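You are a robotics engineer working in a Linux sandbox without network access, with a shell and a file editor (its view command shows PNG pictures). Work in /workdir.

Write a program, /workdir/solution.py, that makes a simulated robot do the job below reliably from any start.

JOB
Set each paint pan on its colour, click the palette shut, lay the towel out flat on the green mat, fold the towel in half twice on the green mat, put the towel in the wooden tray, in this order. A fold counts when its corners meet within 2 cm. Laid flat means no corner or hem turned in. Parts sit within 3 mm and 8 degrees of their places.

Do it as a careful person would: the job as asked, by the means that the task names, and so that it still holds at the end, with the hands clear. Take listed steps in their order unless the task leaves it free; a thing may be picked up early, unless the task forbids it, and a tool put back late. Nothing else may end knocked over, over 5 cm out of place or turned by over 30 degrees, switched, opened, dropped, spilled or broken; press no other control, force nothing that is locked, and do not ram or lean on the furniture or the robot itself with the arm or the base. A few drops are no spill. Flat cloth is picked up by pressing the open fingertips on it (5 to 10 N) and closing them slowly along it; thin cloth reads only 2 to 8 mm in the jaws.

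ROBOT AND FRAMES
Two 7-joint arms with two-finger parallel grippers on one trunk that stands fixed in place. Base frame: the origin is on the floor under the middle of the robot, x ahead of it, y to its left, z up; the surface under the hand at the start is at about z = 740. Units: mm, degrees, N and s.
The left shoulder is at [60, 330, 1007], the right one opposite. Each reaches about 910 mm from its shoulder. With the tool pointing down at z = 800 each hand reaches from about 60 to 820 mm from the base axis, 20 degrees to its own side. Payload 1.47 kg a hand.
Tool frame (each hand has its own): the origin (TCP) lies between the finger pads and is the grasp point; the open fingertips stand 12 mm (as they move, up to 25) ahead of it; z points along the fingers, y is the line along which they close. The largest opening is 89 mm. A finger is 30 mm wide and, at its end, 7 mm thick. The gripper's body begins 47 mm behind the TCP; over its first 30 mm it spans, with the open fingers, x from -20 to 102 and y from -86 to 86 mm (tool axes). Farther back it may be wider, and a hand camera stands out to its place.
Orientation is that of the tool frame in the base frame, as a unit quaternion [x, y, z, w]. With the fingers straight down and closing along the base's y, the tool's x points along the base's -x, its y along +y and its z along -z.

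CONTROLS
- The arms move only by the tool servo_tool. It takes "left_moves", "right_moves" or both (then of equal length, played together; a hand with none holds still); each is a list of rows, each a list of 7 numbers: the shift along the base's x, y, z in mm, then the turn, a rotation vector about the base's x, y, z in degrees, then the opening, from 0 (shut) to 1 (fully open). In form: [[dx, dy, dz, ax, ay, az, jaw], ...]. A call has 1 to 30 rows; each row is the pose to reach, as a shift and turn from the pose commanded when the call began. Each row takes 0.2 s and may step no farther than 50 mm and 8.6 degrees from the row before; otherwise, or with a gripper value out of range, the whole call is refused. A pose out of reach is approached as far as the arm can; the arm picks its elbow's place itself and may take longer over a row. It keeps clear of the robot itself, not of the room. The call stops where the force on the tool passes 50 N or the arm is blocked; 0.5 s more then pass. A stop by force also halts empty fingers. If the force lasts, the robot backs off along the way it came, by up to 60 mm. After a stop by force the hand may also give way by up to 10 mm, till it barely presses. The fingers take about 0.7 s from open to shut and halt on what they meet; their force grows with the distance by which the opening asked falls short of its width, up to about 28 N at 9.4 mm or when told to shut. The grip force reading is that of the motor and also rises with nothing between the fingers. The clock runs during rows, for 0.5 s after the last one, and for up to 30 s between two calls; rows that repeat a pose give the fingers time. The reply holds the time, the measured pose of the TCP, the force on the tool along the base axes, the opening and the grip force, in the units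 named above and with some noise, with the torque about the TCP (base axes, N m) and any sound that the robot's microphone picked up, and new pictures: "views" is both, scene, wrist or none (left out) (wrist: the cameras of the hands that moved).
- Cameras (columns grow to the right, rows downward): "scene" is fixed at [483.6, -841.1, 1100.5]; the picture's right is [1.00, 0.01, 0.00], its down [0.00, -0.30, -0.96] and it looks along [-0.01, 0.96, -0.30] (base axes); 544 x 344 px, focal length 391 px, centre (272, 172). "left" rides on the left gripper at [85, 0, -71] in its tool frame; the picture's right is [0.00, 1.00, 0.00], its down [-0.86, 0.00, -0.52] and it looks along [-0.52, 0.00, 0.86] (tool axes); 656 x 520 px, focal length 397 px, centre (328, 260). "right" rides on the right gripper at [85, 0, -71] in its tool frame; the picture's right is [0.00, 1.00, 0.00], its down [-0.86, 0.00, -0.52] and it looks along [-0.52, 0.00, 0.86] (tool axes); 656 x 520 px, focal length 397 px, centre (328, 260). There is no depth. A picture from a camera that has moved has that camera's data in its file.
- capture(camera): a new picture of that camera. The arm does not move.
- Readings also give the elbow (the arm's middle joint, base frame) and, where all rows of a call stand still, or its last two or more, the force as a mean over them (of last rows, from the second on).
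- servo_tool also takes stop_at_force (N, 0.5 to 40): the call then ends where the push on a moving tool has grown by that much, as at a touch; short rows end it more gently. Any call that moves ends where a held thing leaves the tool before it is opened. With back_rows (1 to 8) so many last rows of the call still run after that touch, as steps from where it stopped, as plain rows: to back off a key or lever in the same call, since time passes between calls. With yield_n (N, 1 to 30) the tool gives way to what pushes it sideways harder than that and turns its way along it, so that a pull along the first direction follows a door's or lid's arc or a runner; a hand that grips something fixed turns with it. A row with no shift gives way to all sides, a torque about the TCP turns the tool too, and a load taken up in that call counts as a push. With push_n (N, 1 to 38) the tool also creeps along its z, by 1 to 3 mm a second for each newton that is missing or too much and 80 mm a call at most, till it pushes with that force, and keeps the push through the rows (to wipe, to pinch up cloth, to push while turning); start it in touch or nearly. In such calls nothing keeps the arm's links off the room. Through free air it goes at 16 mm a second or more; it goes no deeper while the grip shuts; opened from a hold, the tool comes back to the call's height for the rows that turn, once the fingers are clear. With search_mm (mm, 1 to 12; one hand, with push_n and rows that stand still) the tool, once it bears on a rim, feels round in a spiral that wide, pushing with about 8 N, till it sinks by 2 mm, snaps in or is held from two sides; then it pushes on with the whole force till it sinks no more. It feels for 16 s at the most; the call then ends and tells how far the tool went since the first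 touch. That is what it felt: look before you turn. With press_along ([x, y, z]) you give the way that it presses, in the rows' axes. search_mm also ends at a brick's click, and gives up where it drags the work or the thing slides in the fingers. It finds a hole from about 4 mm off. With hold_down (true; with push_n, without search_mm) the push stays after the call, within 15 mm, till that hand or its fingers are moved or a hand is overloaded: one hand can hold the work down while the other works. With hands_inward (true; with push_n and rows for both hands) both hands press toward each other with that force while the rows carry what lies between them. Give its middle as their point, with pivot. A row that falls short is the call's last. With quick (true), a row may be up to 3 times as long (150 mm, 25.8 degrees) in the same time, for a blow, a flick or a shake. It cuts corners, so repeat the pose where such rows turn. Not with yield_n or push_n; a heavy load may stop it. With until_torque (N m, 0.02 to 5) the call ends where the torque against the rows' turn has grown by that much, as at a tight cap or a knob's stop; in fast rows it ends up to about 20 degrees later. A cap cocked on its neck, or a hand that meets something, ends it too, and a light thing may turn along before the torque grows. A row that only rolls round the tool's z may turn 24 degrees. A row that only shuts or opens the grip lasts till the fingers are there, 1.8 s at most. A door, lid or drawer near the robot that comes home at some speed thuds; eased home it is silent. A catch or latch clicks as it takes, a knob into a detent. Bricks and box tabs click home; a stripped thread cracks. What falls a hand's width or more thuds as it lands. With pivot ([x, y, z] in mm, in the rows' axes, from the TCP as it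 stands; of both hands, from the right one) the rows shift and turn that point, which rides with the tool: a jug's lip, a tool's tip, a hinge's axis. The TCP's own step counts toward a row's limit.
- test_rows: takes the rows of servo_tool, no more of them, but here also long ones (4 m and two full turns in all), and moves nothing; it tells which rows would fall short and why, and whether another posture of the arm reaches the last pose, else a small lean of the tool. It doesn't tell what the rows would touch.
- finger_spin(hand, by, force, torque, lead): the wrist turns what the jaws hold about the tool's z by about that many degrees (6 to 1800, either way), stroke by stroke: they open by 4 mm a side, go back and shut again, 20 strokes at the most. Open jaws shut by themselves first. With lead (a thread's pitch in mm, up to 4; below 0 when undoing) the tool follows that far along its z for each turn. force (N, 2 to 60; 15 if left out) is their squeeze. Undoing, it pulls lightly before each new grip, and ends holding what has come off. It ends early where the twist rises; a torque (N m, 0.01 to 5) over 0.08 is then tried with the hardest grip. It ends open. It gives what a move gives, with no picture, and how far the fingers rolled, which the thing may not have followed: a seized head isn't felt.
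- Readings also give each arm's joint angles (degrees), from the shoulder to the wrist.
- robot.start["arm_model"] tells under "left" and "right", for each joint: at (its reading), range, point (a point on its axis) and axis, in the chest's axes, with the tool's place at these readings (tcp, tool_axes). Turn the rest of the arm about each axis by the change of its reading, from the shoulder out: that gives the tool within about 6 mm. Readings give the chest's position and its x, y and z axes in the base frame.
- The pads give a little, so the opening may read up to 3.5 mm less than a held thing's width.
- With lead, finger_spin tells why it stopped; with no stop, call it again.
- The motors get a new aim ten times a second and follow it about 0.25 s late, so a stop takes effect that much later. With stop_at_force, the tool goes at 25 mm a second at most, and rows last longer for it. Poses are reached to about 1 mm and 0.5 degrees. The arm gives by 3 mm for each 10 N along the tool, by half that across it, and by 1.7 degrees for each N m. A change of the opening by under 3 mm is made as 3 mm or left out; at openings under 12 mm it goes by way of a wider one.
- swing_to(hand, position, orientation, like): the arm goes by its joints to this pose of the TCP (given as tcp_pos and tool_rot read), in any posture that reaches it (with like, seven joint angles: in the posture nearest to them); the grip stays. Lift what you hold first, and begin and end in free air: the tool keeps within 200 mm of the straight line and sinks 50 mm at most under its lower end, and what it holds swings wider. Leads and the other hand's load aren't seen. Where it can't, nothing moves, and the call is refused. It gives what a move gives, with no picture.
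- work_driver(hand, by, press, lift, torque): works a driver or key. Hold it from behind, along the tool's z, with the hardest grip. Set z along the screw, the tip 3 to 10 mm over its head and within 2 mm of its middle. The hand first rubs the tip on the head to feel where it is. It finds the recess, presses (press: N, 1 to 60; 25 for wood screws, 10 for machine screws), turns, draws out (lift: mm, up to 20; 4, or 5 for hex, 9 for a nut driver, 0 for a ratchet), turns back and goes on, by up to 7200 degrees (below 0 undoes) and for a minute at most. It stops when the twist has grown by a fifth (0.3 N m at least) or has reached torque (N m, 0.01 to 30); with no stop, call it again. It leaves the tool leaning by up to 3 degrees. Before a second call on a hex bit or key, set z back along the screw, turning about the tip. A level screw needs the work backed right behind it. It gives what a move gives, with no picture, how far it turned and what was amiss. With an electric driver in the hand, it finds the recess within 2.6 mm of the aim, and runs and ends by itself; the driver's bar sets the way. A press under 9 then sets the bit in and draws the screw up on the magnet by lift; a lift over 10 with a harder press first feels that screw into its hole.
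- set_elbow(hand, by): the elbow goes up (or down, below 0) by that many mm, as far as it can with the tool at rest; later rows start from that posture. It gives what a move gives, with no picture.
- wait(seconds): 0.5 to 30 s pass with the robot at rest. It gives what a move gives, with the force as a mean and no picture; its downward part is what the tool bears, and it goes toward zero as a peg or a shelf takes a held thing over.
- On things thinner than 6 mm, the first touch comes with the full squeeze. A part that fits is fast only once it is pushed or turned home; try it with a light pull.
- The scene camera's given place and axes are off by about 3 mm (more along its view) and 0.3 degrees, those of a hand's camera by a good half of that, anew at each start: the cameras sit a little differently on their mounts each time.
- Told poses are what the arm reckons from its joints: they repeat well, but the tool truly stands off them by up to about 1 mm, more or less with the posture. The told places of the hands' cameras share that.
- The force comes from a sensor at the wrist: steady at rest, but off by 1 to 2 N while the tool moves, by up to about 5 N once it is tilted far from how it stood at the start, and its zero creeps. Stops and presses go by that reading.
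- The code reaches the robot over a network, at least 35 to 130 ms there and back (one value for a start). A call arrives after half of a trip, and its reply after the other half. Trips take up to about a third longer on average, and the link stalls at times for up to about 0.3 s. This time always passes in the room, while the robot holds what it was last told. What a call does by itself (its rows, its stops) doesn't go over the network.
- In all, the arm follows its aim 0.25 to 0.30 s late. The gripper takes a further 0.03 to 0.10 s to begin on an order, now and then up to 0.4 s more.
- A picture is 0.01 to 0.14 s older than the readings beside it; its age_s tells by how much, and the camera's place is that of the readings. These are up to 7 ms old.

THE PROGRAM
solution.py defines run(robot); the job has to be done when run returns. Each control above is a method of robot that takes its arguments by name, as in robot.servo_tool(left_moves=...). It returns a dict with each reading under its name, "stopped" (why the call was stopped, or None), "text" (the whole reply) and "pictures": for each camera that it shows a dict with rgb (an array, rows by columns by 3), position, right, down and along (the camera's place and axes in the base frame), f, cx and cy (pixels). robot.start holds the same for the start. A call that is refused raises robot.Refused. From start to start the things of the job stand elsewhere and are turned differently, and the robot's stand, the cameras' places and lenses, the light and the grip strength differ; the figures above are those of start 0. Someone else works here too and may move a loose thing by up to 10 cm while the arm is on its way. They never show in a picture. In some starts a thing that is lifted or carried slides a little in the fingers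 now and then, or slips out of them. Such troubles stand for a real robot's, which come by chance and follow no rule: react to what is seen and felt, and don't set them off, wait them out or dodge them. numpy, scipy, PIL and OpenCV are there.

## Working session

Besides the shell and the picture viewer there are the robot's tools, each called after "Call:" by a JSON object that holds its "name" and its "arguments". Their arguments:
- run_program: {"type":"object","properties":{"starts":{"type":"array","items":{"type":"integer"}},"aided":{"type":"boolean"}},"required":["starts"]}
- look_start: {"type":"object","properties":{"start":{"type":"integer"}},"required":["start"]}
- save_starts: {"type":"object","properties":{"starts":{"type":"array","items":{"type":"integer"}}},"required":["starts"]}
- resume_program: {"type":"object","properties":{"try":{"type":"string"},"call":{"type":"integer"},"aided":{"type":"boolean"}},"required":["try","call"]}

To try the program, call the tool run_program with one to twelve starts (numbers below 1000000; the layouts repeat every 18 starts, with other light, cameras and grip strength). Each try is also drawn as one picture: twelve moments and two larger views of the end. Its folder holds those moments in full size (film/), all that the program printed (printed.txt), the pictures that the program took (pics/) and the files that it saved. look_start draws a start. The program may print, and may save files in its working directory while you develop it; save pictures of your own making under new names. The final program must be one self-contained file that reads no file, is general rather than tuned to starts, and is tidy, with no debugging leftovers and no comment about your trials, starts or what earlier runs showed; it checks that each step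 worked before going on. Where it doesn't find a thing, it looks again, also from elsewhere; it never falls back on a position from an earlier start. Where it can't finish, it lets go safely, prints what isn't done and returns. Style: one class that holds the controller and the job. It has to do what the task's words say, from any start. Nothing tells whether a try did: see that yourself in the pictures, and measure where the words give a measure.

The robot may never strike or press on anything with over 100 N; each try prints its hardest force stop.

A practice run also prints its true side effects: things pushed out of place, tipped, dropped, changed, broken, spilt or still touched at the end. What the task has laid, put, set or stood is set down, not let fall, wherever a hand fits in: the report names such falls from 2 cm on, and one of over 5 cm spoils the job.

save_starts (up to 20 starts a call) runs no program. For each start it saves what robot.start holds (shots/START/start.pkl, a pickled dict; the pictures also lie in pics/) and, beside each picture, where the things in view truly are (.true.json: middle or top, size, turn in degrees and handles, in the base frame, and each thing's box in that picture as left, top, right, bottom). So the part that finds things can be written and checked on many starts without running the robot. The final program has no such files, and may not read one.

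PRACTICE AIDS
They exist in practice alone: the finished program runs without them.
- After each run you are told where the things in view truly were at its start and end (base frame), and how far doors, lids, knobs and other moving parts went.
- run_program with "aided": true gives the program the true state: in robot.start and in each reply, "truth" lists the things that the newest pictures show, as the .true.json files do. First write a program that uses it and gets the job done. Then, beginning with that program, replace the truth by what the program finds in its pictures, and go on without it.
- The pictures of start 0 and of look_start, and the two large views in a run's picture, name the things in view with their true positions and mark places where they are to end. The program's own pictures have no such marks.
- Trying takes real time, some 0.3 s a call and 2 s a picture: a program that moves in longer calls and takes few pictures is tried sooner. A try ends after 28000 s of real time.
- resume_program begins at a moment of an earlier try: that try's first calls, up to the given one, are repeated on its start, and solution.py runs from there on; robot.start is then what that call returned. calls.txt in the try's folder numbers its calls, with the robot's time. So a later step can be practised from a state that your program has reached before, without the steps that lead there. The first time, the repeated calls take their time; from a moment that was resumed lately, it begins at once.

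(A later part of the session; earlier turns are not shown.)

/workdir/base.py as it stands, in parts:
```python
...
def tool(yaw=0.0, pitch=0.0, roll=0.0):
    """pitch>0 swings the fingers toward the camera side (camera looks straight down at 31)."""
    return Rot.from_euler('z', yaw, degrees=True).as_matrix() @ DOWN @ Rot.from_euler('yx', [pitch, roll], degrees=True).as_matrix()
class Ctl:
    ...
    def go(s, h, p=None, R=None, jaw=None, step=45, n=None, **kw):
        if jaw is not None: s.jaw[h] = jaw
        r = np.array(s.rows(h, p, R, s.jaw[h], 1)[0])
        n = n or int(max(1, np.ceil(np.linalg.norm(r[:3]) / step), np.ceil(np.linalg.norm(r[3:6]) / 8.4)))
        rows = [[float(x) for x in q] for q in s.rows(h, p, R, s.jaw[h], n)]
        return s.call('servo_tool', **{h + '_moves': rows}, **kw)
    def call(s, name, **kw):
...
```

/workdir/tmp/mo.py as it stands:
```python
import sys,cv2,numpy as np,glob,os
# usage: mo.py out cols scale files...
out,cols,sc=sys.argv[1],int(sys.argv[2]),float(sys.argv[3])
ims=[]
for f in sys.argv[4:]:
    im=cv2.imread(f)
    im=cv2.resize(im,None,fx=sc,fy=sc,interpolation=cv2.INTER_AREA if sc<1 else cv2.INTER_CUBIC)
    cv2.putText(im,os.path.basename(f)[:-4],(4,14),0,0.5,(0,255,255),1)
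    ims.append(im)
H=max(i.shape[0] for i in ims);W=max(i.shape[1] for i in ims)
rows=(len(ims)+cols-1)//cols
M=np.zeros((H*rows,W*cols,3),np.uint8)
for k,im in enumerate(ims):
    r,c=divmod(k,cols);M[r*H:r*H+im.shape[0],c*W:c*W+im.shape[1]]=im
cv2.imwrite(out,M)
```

View /workdir/tmp/a.png

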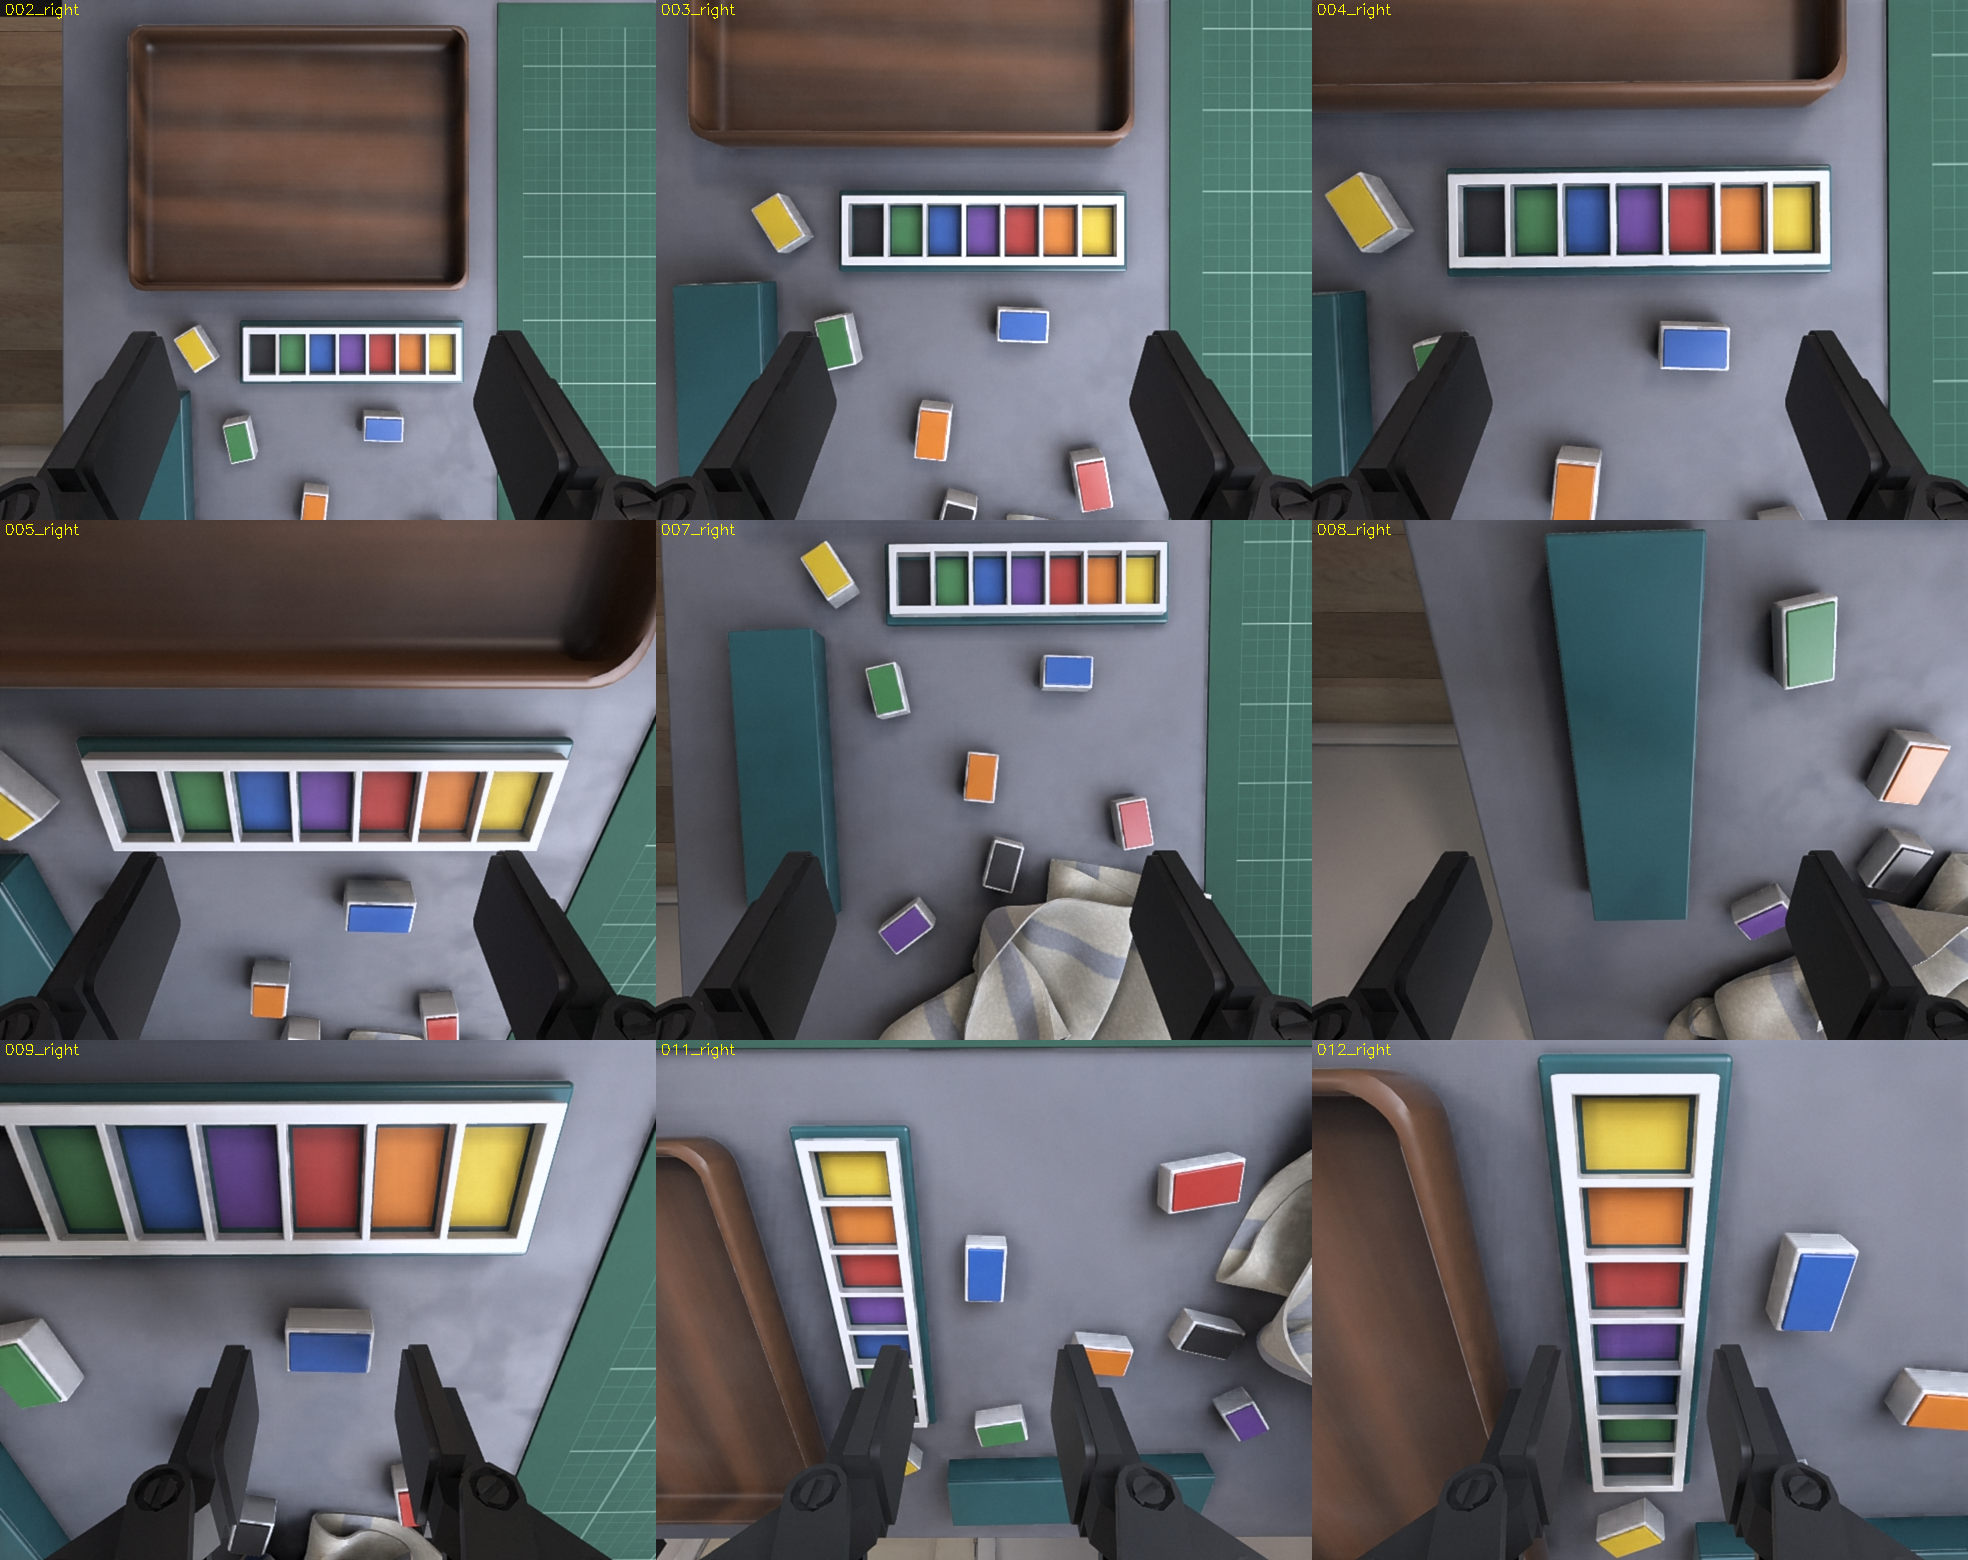

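View /workdir/tmp/b.png

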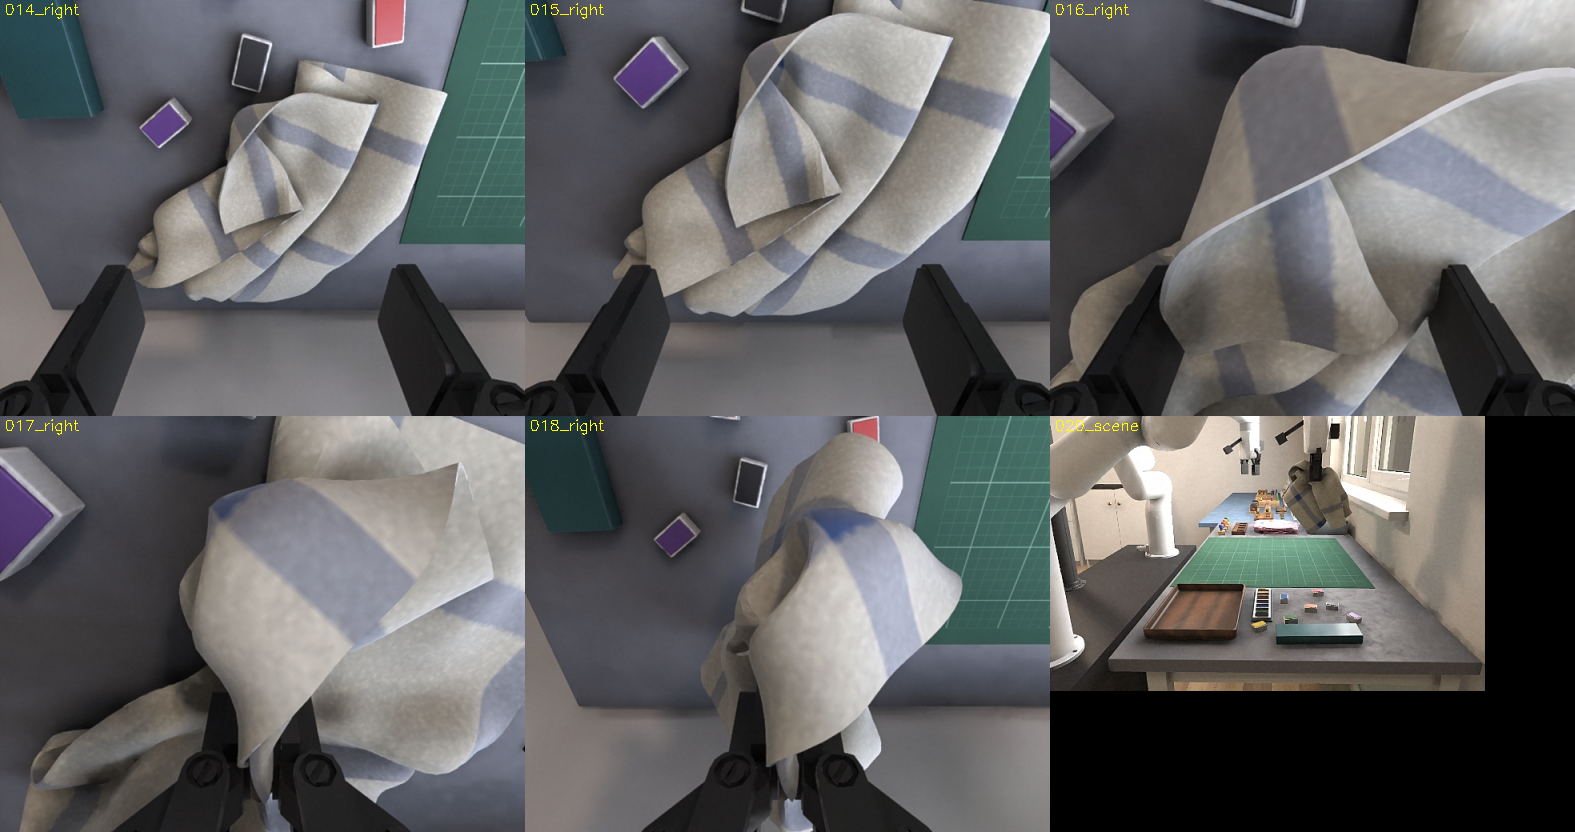

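```bash
cd /workdir; cat >> base.py <<'E'
    def both(s, pl=None, Rl=None, pr=None, Rr=None, step=45, n=None, **kw):
        a = np.array(s.rows('left', pl, Rl, 0, 1)[0]); b = np.array(s.rows('right', pr, Rr, 0, 1)[0])
        n = n or int(max(1, *[np.ceil(np.linalg.norm(r[:3]) / step) for r in (a, b)], *[np.ceil(np.linalg.norm(r[3:6]) / 8.4) for r in (a, b)]))
        f = lambda rows: [[float(x) for x in q] for q in rows]
        return s.call('servo_tool', left_moves=f(s.rows('left', pl, Rl, s.jaw['left'], n)), right_moves=f(s.rows('right', pr, Rr, s.jaw['right'], n)), **kw)
    def towel(s, r=None):
        for t in (r or s.r).get('truth', []):
            if t['name'] == 'towel':
                print('    TOWEL', t['own_corners'], t['lies_open'], t['top_z'])
                return np.array(t['own_corners'])
    def pinch(s, h, push=6, n=6, **kw):
        j = s.jaw[h]
        rows = [[0, 0, 0, 0, 0, 0, j]] * 2 + [[0, 0, 0, 0, 0, 0, j * (1 - k / n)] for k in range(1, n + 1)]
        s.jaw[h] = 0
        return s.call('servo_tool', **{h + '_moves': rows}, push_n=push, **kw)
def look(eye, target, up):
    """tool pose so that the camera is at eye, looks at target, with picture-up toward up"""
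    a = np.array(target, float) - eye; a /= np.linalg.norm(a)
    d = -np.array(up, float); d -= a * (d @ a); d /= np.linalg.norm(d)
    r = np.cross(d, a)
    C = np.array([[0, 1, 0], [-0.857, 0, -0.515], [-0.515, 0, 0.857]])
    R = np.array([r, d, a]).T @ C
    R = Rot.from_matrix(R).as_matrix()
    return np.array(eye) - R @ [85, 0, -71], R
E
cat > body.py <<'E'
def run(robot):
    c = Ctl(robot)
    T = c.towel(); k = np.argmin(T[:,0]); p = T[k][:2]
    b = np.array([0.5,-0.86])
    g = p + 18*b
    yaw = np.degrees(np.arctan2(b[1], b[0])) + 90 - 180
    print(g, yaw)
    c.both([400, 400, 1050], tool(90), [*g, 850], tool(yaw), n=20)
    c.go('right', [*g, 775], jaw=0.45, views='wrist')
    c.go('right', [*g, 760], stop_at_force=3)
    c.pinch('right', views='both'); c.towel(); print(c.r['text'])
    c.go('right', [g[0]-30, g[1], 850], views='both'); c.towel()
    c.go('right', [500, 0, 1050], views='both'); c.towel()
    p, R = look([430, 520, 1100], [450, 100, 1000], [0,0,1])
    p, R = look([400, 480, 1130], [450, 100, 980], [0,0,-1])
    c.both(p, R, [450, 100, 1230], Rot.from_rotvec(np.radians(35)*np.array([0.74,-0.67,0])).as_matrix()@tool(yaw), views='both'); c.towel()
    c.go('right', n=3, views='both'); c.towel()
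E
cat base.py body.py > solution.py
```

```text
(no output)
```

Call:
{"name": "run_program", "arguments": {"starts": [0,12], "aided": true}}

```text
start 0: the program ran to its end; ended at 25 s after 8 calls; force stops 0; side effects: paint towel is still touched; picture: runs/003_start0/film.png
truly, at the start (base frame, mm): pocket palette middle [465.0, -110.0, 745.0], turned -90.0 degrees; paint pan middle [521.0, -86.0, 747.0], turned -2.0 degrees; paint pan middle [461.0, -230.0, 747.0], turned 122.0 degrees; paint pan middle [640.0, -126.0, 747.0], turned -105.0 degrees; paint pan middle [531.0, -196.0, 747.0], turned -78.0 degrees; paint pan middle [614.0, -45.0, 747.0], turned 100.0 degrees; paint pan middle [585.0, -139.0, 747.0], turned -96.0 degrees; paint pan middle [679.0, -187.0, 747.0], turned -143.0 degrees; palette lid middle [585.0, -259.0, 750.0], turned -178.0 degrees; towel middle [754.0, -119.0, 758.0], its own corners [[761.0, -69.0, 754.0], [821.0, -216.0, 741.0], [757.0, -147.0, 772.0], [662.0, -9.0, 741.0]], 26% lying open; green mat top [490.0, 305.0, 742.0], turned 90.0 degrees; cloth tray top [318.0, -150.0, 745.0], turned -90.0 degrees; wooden tray middle [318.0, -150.0, 752.0], turned -90.0 degrees
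truly, at the end (base frame, mm): pocket palette middle [465.0, -110.0, 745.0], turned -90.0 degrees; paint pan middle [521.0, -86.0, 747.0], turned -1.0 degrees; paint pan middle [461.0, -230.0, 747.0], turned 122.0 degrees; paint pan middle [623.0, -132.0, 747.0], turned -105.0 degrees; paint pan middle [531.0, -196.0, 747.0], turned -78.0 degrees; paint pan middle [613.0, -44.0, 747.0], turned 101.0 degrees; paint pan middle [585.0, -139.0, 747.0], turned -96.0 degrees; paint pan middle [679.0, -187.0, 747.0], turned -143.0 degrees; palette lid middle [585.0, -259.0, 750.0], turned -178.0 degrees; towel middle [486.0, 117.0, 1026.0], its own corners [[466.0, 155.0, 1009.0], [469.0, 50.0, 810.0], [462.0, 156.0, 882.0], [476.0, 125.0, 1201.0]], 12% lying open; green mat top [490.0, 305.0, 742.0], turned 90.0 degrees; cloth tray top [318.0, -150.0, 745.0], turned -90.0 degrees
s on the row's line, as far along as the tool got
    right [671.0, -25.0, 769.8] F [-0.3, -0.3, 1.3] open 40.4 0.4 q [54.1, 69.6, -54.4, 61.7, 53.4, 71.5, -25.1]
[servo_tool real 45.2s clock 15.8] stop=None
    right [671.8, -24.8, 767.8] F [0.1, -0.5, 6.2] open 4.0 9.8 q [53.9, 69.8, -54.1, 61.5, 53.2, 71.1, -24.9]
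    TOWEL [[762.0, -65.0, 753.0], [821.0, -216.0, 744.0], [736.0, -142.0, 775.0], [674.0, -20.0, 740.0]] 0.27 794.0
clock: 15.8
left_tcp_pos: [400.4, 399.5, 1050.3]
left_tool_rot: [-0.706, 0.708, 0.0, -0.002]
left_wrist_force: [0.2, -0.1, 0.2]
left_mean force: [0.23, 0.06, 0.14]
left_wrist_torque: [0.01, 0.03, 0.0]
left_opening: 88.8
left_finger_force: 0.1
left_joint angles: [13.0, -27.4, -19.6, 127.5, -8.9, 78.8, -92.9]
left_elbow: [-23.9, 368.1, 1290.1]
right_tcp_pos: [671.8, -24.8, 767.8]
right_tool_rot: [0.965, 0.261, 0.002, 0.001]
right_wrist_force: [0.1, -0.5, 6.2]
right_mean force: [0.18, -0.56, 5.71]
right_wrist_torque: [-0.03, 0.03, -0.02]
right_opening: 4.0
right_finger_force: 9.8
right_joint angles: [53.9, 69.8, -54.1, 61.5, 53.2, 71.1, -24.9]
right_elbow: [263.0, -124.1, 1078.9]
right joints allow a turn about the tool's z of: [200.0, -160.0]
chest position: [-0.1, 0.0, 1007.0]
chest axes: [[1.0, 0.0, 0.0001], [0.0, 1.0, 0.0], [-0.0001, 0.0, 1.0]]
[servo_tool real 8.1s clock 17.0] stop=None
    right [639.8, -24.5, 845.7] F [-0.2, -0.2, 0.6] open 2.8 6.4 q [61.2, 58.6, -57.3, 71.5, 48.2, 74.1, -25.1]
    TOWEL [[743.0, -65.0, 741.0], [824.0, -210.0, 748.0], [738.0, -120.0, 768.0], [652.0, -24.0, 804.0]] 0.26 843.0
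[servo_tool real 10.6s clock 18.9] stop=None
    right [500.8, -0.1, 1050.0] F [-0.2, 0.1, -0.3] open 2.8 6.9 q [91.9, 34.6, -77.9, 83.8, 33.8, 88.1, -14.9]
    TOWEL [[458.0, -7.0, 817.0], [675.0, -11.0, 748.0], [529.0, -61.0, 741.0], [515.0, 4.0, 1006.0]] 0.17 1043.0
[servo_tool real 22.6s clock 23.9] stop=None
    left [413.9, 371.2, 1121.9] F [0.2, 0.2, -1.0] open 88.8 0.1 q [155.5, -112.0, 13.8, 108.5, -72.6, 156.2, -175.2]
    right [449.2, 100.2, 1230.3] F [0.2, -0.3, 0.2] open 2.8 6.9 q [131.2, 27.8, -107.0, 89.0, 40.0, 66.6, -5.3]
    TOWEL [[461.0, 159.0, 1011.0], [486.0, 52.0, 810.0], [450.0, 163.0, 883.0], [476.0, 125.0, 1201.0]] 0.13 1241.0
[servo_tool real 4.9s clock 25.2] stop=None
    right [449.2, 100.2, 1230.3] F [0.3, -0.3, 0.4] open 2.8 6.5 q [131.2, 27.7, -107.0, 89.0, 40.0, 66.6, -5.3]
    TOWEL [[466.0, 156.0, 1009.0], [468.0, 51.0, 810.0], [462.0, 157.0, 882.0], [476.0, 125.0, 1201.0]] 0.12 1241.0

start 12: the program ran to its end; ended at 10 s after 8 calls; force stops 0; side effects: none; picture: runs/003_start12/film.png
truly, at the start (base frame, mm): pocket palette middle [468.0, -165.0, 745.0], turned -86.0 degrees; paint pan middle [543.0, -113.0, 747.0], turned -75.0 degrees; paint pan middle [488.0, -293.0, 747.0], turned -176.0 degrees; paint pan middle [541.0, -228.0, 747.0], turned -44.0 degrees; paint pan middle [626.0, -175.0, 747.0], turned 6.0 degrees; paint pan middle [557.0, -167.0, 747.0], turned -96.0 degrees; paint pan middle [535.0, -64.0, 747.0], turned -10.0 degrees; paint pan middle [606.0, -223.0, 747.0], turned -58.0 degrees; palette lid middle [647.0, -331.0, 750.0], turned 13.0 degrees; towel middle [754.0, -169.0, 758.0], its own corners [[761.0, -119.0, 754.0], [821.0, -266.0, 741.0], [757.0, -197.0, 772.0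], [662.0, -59.0, 741.0]], 26% lying open; green mat top [490.0, 255.0, 742.0], turned 90.0 degrees; cloth tray top [318.0, -200.0, 745.0], turned -90.0 degrees; wooden tray middle [318.0, -200.0, 752.0], turned -90.0 degrees
truly, at the end (base frame, mm): pocket palette middle [468.0, -165.0, 745.0], turned -86.0 degrees; paint pan middle [543.0, -113.0, 747.0], turned -75.0 degrees; paint pan middle [488.0, -293.0, 747.0], turned -176.0 degrees; paint pan middle [541.0, -228.0, 747.0], turned -44.0 degrees; paint pan middle [626.0, -175.0, 747.0], turned 6.0 degrees; paint pan middle [557.0, -167.0, 747.0], turned -96.0 degrees; paint pan middle [535.0, -64.0, 747.0], turned -10.0 degrees; paint pan middle [606.0, -223.0, 747.0], turned -58.0 degrees; palette lid middle [647.0, -331.0, 750.0], turned 13.0 degrees; towel middle [754.0, -169.0, 758.0], its own corners [[761.0, -119.0, 754.0], [821.0, -266.0, 741.0], [757.0, -197.0, 772.0], [662.0, -59.0, 741.0]], 26% lying open; green mat top [490.0, 255.0, 742.0], turned 90.0 degrees; cloth tray top [318.0, -200.0, 745.0], turned -90.0 degrees; wooden tray middle [318.0, -200.0, 752.0], turned -90.0 degrees
 1.0s clock 3.5] stop=None
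    right [522.8, -259.4, 994.6] F [0.1, -0.1, -0.1] open 40.3 0.1 q [-125.1, -103.4, 40.6, 105.9, 91.5, 140.6, 175.3]
[servo_tool real 4.4s clock 5.9] stop=None
    right [521.5, -258.3, 979.7] F [0.1, 0.0, 0.1] open 0.0 20.2 q [-123.7, -105.3, 42.0, 108.1, 92.2, 139.6, 175.5]
    TOWEL [[761.0, -119.0, 754.0], [821.0, -266.0, 741.0], [757.0, -197.0, 772.0], [662.0, -59.0, 741.0]] 0.26 798.0
clock: 5.9
left_tcp_pos: [434.9, 195.1, 1005.7]
left_tool_rot: [-0.235, 0.972, 0.0, -0.001]
left_wrist_force: [-0.2, 0.0, 0.0]
left_mean force: [-0.32, -0.06, -0.17]
left_wrist_torque: [0.01, -0.03, 0.0]
left_opening: 89.0
left_finger_force: 0.1
left_joint angles: [21.7, -14.9, -1.8, 126.0, -0.4, 69.0, -132.6]
left_elbow: [37.8, 340.9, 1304.0]
right_tcp_pos: [521.5, -258.3, 979.7]
right_tool_rot: [0.337, 0.941, -0.002, 0.0]
right_wrist_force: [0.1, 0.0, 0.1]
right_mean force: [0.04, 0.04, 0.03]
right_wrist_torque: [-0.01, 0.01, 0.0]
right_opening: 0.0
right_finger_force: 20.2
right_joint angles: [-123.7, -105.3, 42.0, 108.1, 92.2, 139.6, 175.5]
right_elbow: [252.1, -105.9, 967.1]
right joints allow a turn about the tool's z of: [0.0, -350.0]
chest position: [0.1, 0.1, 1007.1]
chest axes: [[1.0, 0.0, 0.0], [0.0, 1.0, 0.0], [0.0, 0.0, 1.0]]
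[servo_tool real 2.3s clock 6.7] stop=None
    right [521.5, -258.4, 980.1] F [-0.1, 0.3, 0.1] open 0.0 19.8 q [-123.7, -105.3, 42.0, 108.1, 92.2, 139.6, 175.5]
    TOWEL [[761.0, -119.0, 754.0], [821.0, -266.0, 741.0], [757.0, -197.0, 772.0], [662.0, -59.0, 741.0]] 0.26 798.0
[servo_tool real 2.4s clock 7.5] stop=None
    right [521.3, -257.3, 980.0] F [0.0, 0.0, 0.0] open 0.0 19.5 q [-122.9, -104.2, 43.2, 107.6, 91.2, 138.8, 175.5]
    TOWEL [[761.0, -119.0, 754.0], [821.0, -266.0, 741.0], [757.0, -197.0, 772.0], [662.0, -59.0, 741.0]] 0.26 798.0
[servo_tool real 4.1s clock 8.3] stop=None
    left [433.4, 207.7, 1013.9] F [-0.3, 0.0, 0.0] open 89.0 0.0 q [22.0, -18.7, -3.8, 128.8, -0.4, 66.9, -141.9]
    right [521.3, -257.6, 979.9] F [-0.1, -0.1, 0.0] open 0.0 20.1 q [-122.9, -104.2, 43.2, 107.6, 91.2, 138.8, 175.5]
    TOWEL [[761.0, -119.0, 754.0], [821.0, -266.0, 741.0], [757.0, -197.0, 772.0], [662.0, -59.0, 741.0]] 0.26 798.0
[servo_tool real 2.5s clock 9.5] stop=None
    right [521.3, -257.2, 980.0] F [-0.3, 0.1, 0.1] open 0.0 20.1 q [-122.8, -104.2, 43.2, 107.6, 91.2, 138.8, 175.5]
    TOWEL [[761.0, -119.0, 754.0], [821.0, -266.0, 741.0], [757.0, -197.0, 772.0], [662.0, -59.0, 741.0]] 0.26 798.0
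```

```bash
cd /workdir; head -12 runs/003_start0/printed.txt; cd runs/003_start0/pics; ls *.png; python3 /workdir/tmp/mo.py /workdir/tmp/a.png 3 0.8 $(ls *.png | grep -v ^000 | head -12)
```

```text
    TOWEL [[761.0, -69.0, 754.0], [821.0, -216.0, 741.0], [757.0, -147.0, 772.0], [662.0, -9.0, 741.0]] 0.26 798.0
[671.   -24.48] -149.82647997035568
[servo_tool real 5.9s clock 4.8] stop=None
    left [400.5, 399.8, 1050.0] F [0.0, 0.1, 0.1] open 88.8 0.1 q [13.0, -27.4, -19.7, 127.6, -8.9, 78.8, -92.9]
    right [670.9, -24.2, 849.9] F [-0.3, -0.1, 0.0] open 88.8 0.0 q [52.9, 63.6, -56.0, 57.8, 49.2, 79.5, -22.8]
[servo_tool real 4.4s clock 5.8] stop=None
    right [670.7, -24.4, 775.3] F [0.2, 0.4, 0.5] open 40.4 0.1 q [54.2, 69.3, -54.9, 61.4, 53.6, 72.2, -25.1]
[servo_tool real 5.9s clock 7.1] stop=stopped in row 1 (right hand): the force on the tool changed by as much as was asked; the commanded pose now lies on the row's line, as far along as the tool got
    right [671.0, -25.0, 769.8] F [-0.3, -0.3, 1.3] open 40.4 0.4 q [54.1, 69.6, -54.4, 61.7, 53.4, 71.5, -25.1]
[servo_tool real 45.2s clock 15.8] stop=None
    right [671.8, -24.8, 767.8] F [0.1, -0.5, 6.2] open 4.0 9.8 q [53.9, 69.8, -54.1, 61.5, 53.2, 71.1, -24.9]
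    TOWEL [[762.0, -65.0, 753.0], [821.0, -216.0, 744.0], [736.0, -142.0, 775.0], [674.0, -20.0, 740.0]] 0.27 794.0
000_left.png
000_right.png
000_scene.png
002_right.png
005_right.png
005_scene.png
006_right.png
006_scene.png
007_right.png
007_scene.png
008_left.png
008_right.png
008_scene.png
009_right.png
009_scene.png
```

View /workdir/tmp/a.png

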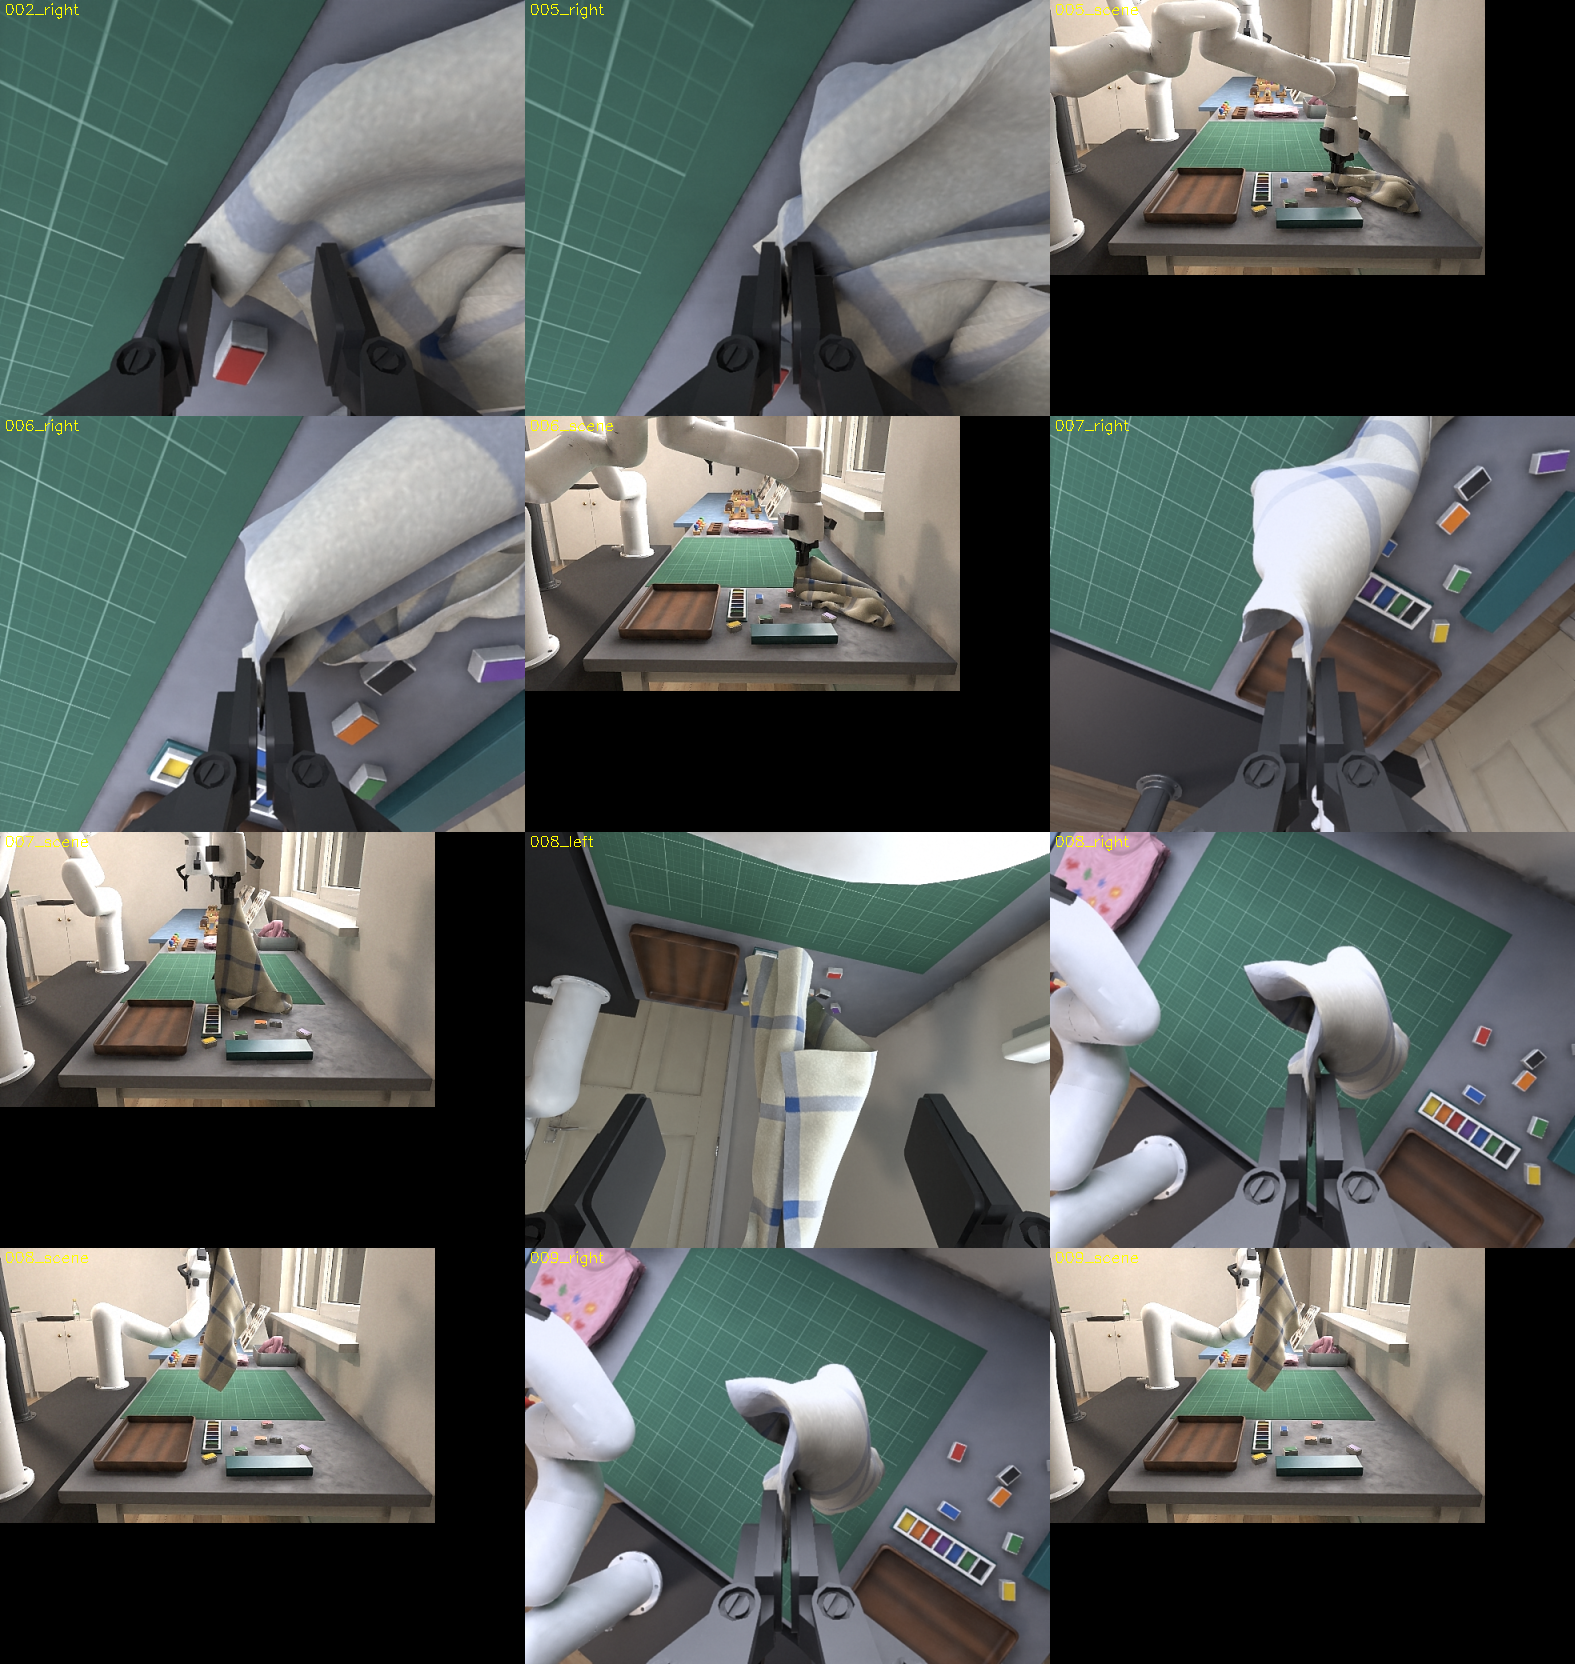

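```bash
cd /workdir; python3 tmp/mo.py tmp/a.png 2 1.7 shots/0/pics/000_scene.png shots/4/pics/000_scene.png shots/13/pics/000_scene.png shots/15/pics/000_scene.png
```

```text
(no output)
```

View /workdir/tmp/a.png

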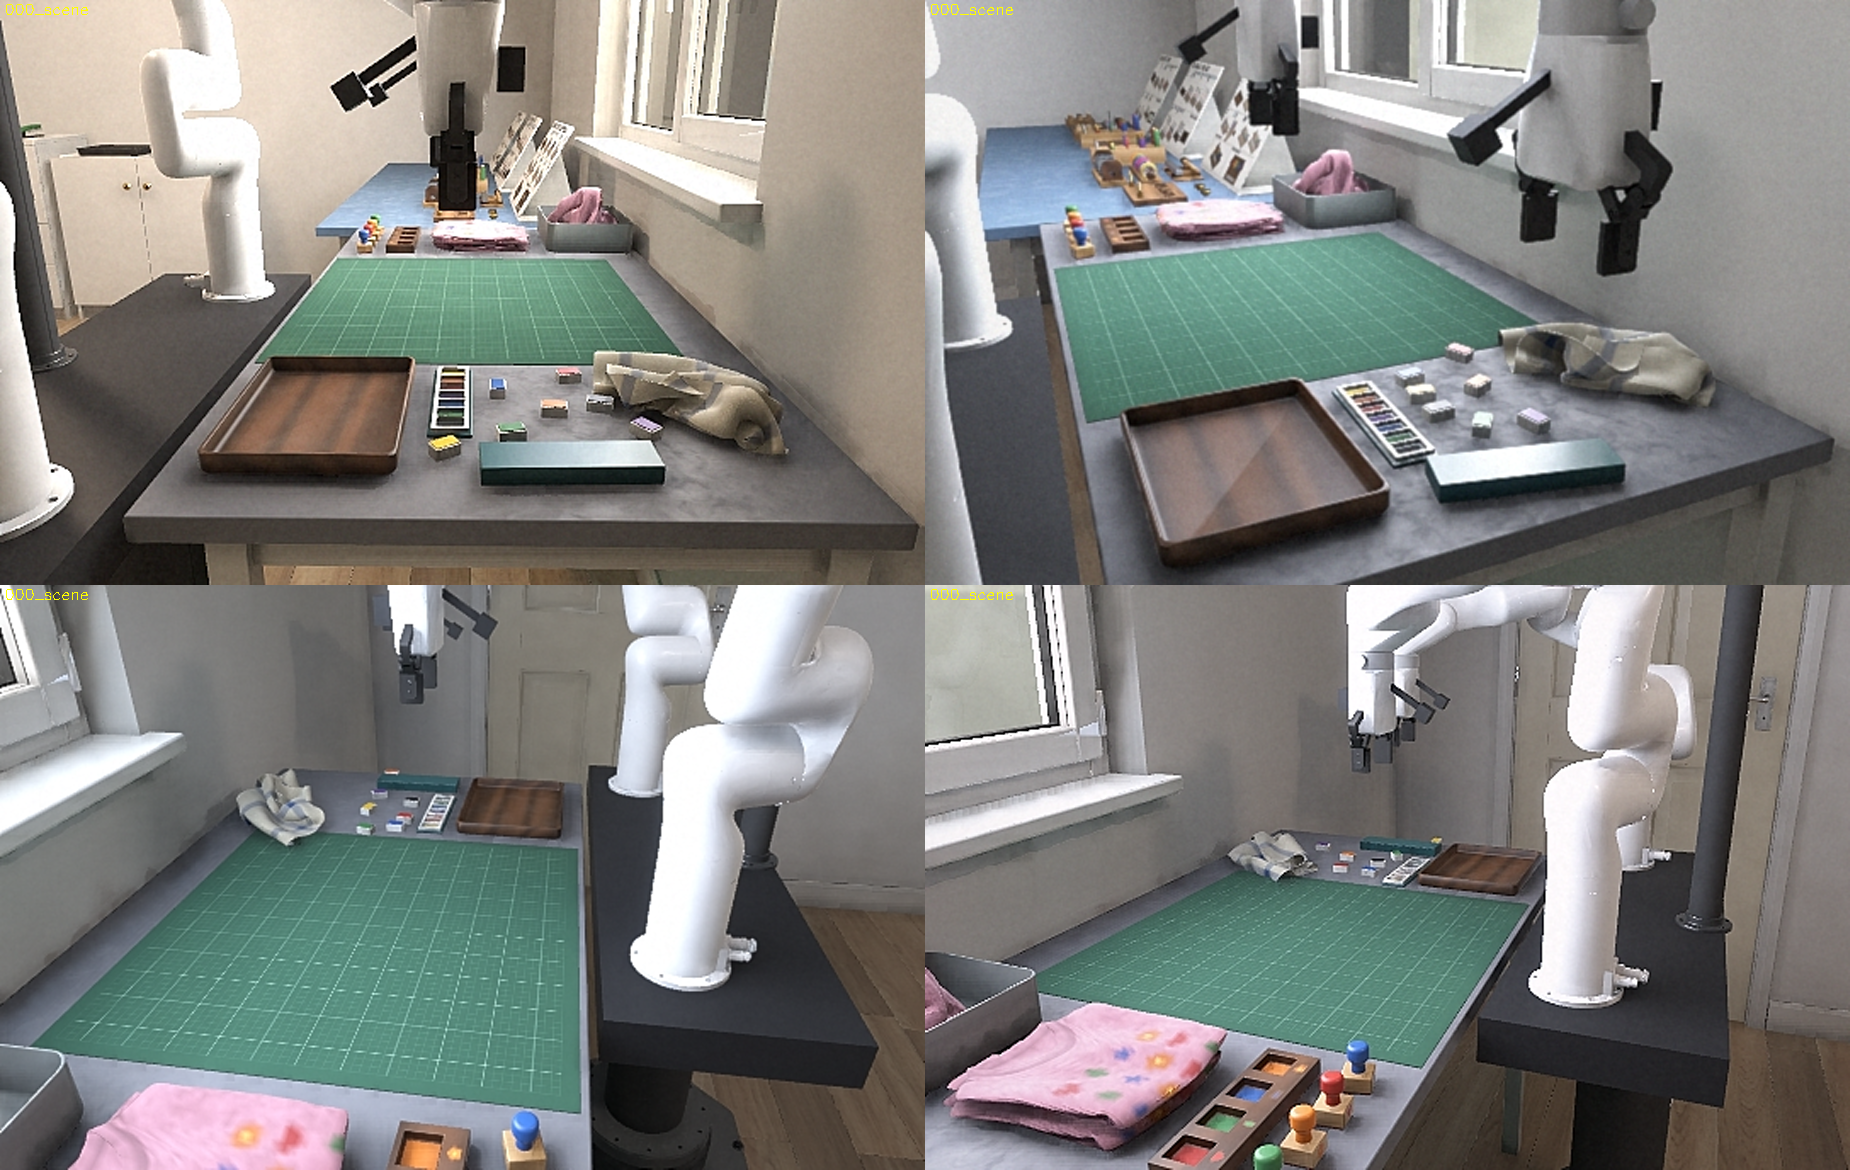

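```bash
cd /workdir; cat > tmp/tri.py <<'E'
import json,numpy as np
def ray(f,u,v):
    c=json.load(open(f)); d=np.array(c['along'])+np.array(c['right'])*(u-c['cx'])/c['f']+np.array(c['down'])*(v-c['cy'])/c['f']
    return np.array(c['position']),d/np.linalg.norm(d)
def tri(rs):
    A=np.zeros((3,3));b=np.zeros(3)
    for o,d in rs:
        M=np.eye(3)-np.outer(d,d);A+=M;b+=M@o
    return np.linalg.solve(A,b)
def plane(r,z): o,d=r; return o+d*(z-o[2])/d[2]
if __name__=='__main__':
    S=lambda i:f'shots/{i}/pics/000_scene.json'
    print('sill',tri([ray(S(0),725/1.7,205/1.7),ray(S(13),186/1.7,150/1.7),ray(S(15),257/1.7,191/1.7)]))
    print('table',plane(ray(S(0),918/1.7,520/1.7),740),plane(ray(S(0),125/1.7,517/1.7),740))
    print('cam housing',[ (lambda r:r[0]+r[1]*(-244.5-r[0][1])/r[1][1])(ray(S(0),u/1.7,v/1.7)).round() for u,v in((330,90),(347,110),(525,48),(525,92),(415,10),(502,10),(440,210),(475,210))])
E
python3 tmp/tri.py
```

```text
sill [847.85755316  94.60598556 940.15473185]
table [ 877.08917384 -343.73845674  740.        ] [ 184.15551795 -344.29215738  740.        ]
cam housing [array([ 366., -244., 1098.]), array([ 379., -244., 1081.]), array([ 532., -244., 1132.]), array([ 533., -244., 1096.]), array([ 440., -244., 1162.]), array([ 512., -244., 1161.]), array([ 459., -244.,  994.]), array([ 491., -244.,  994.])]
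```

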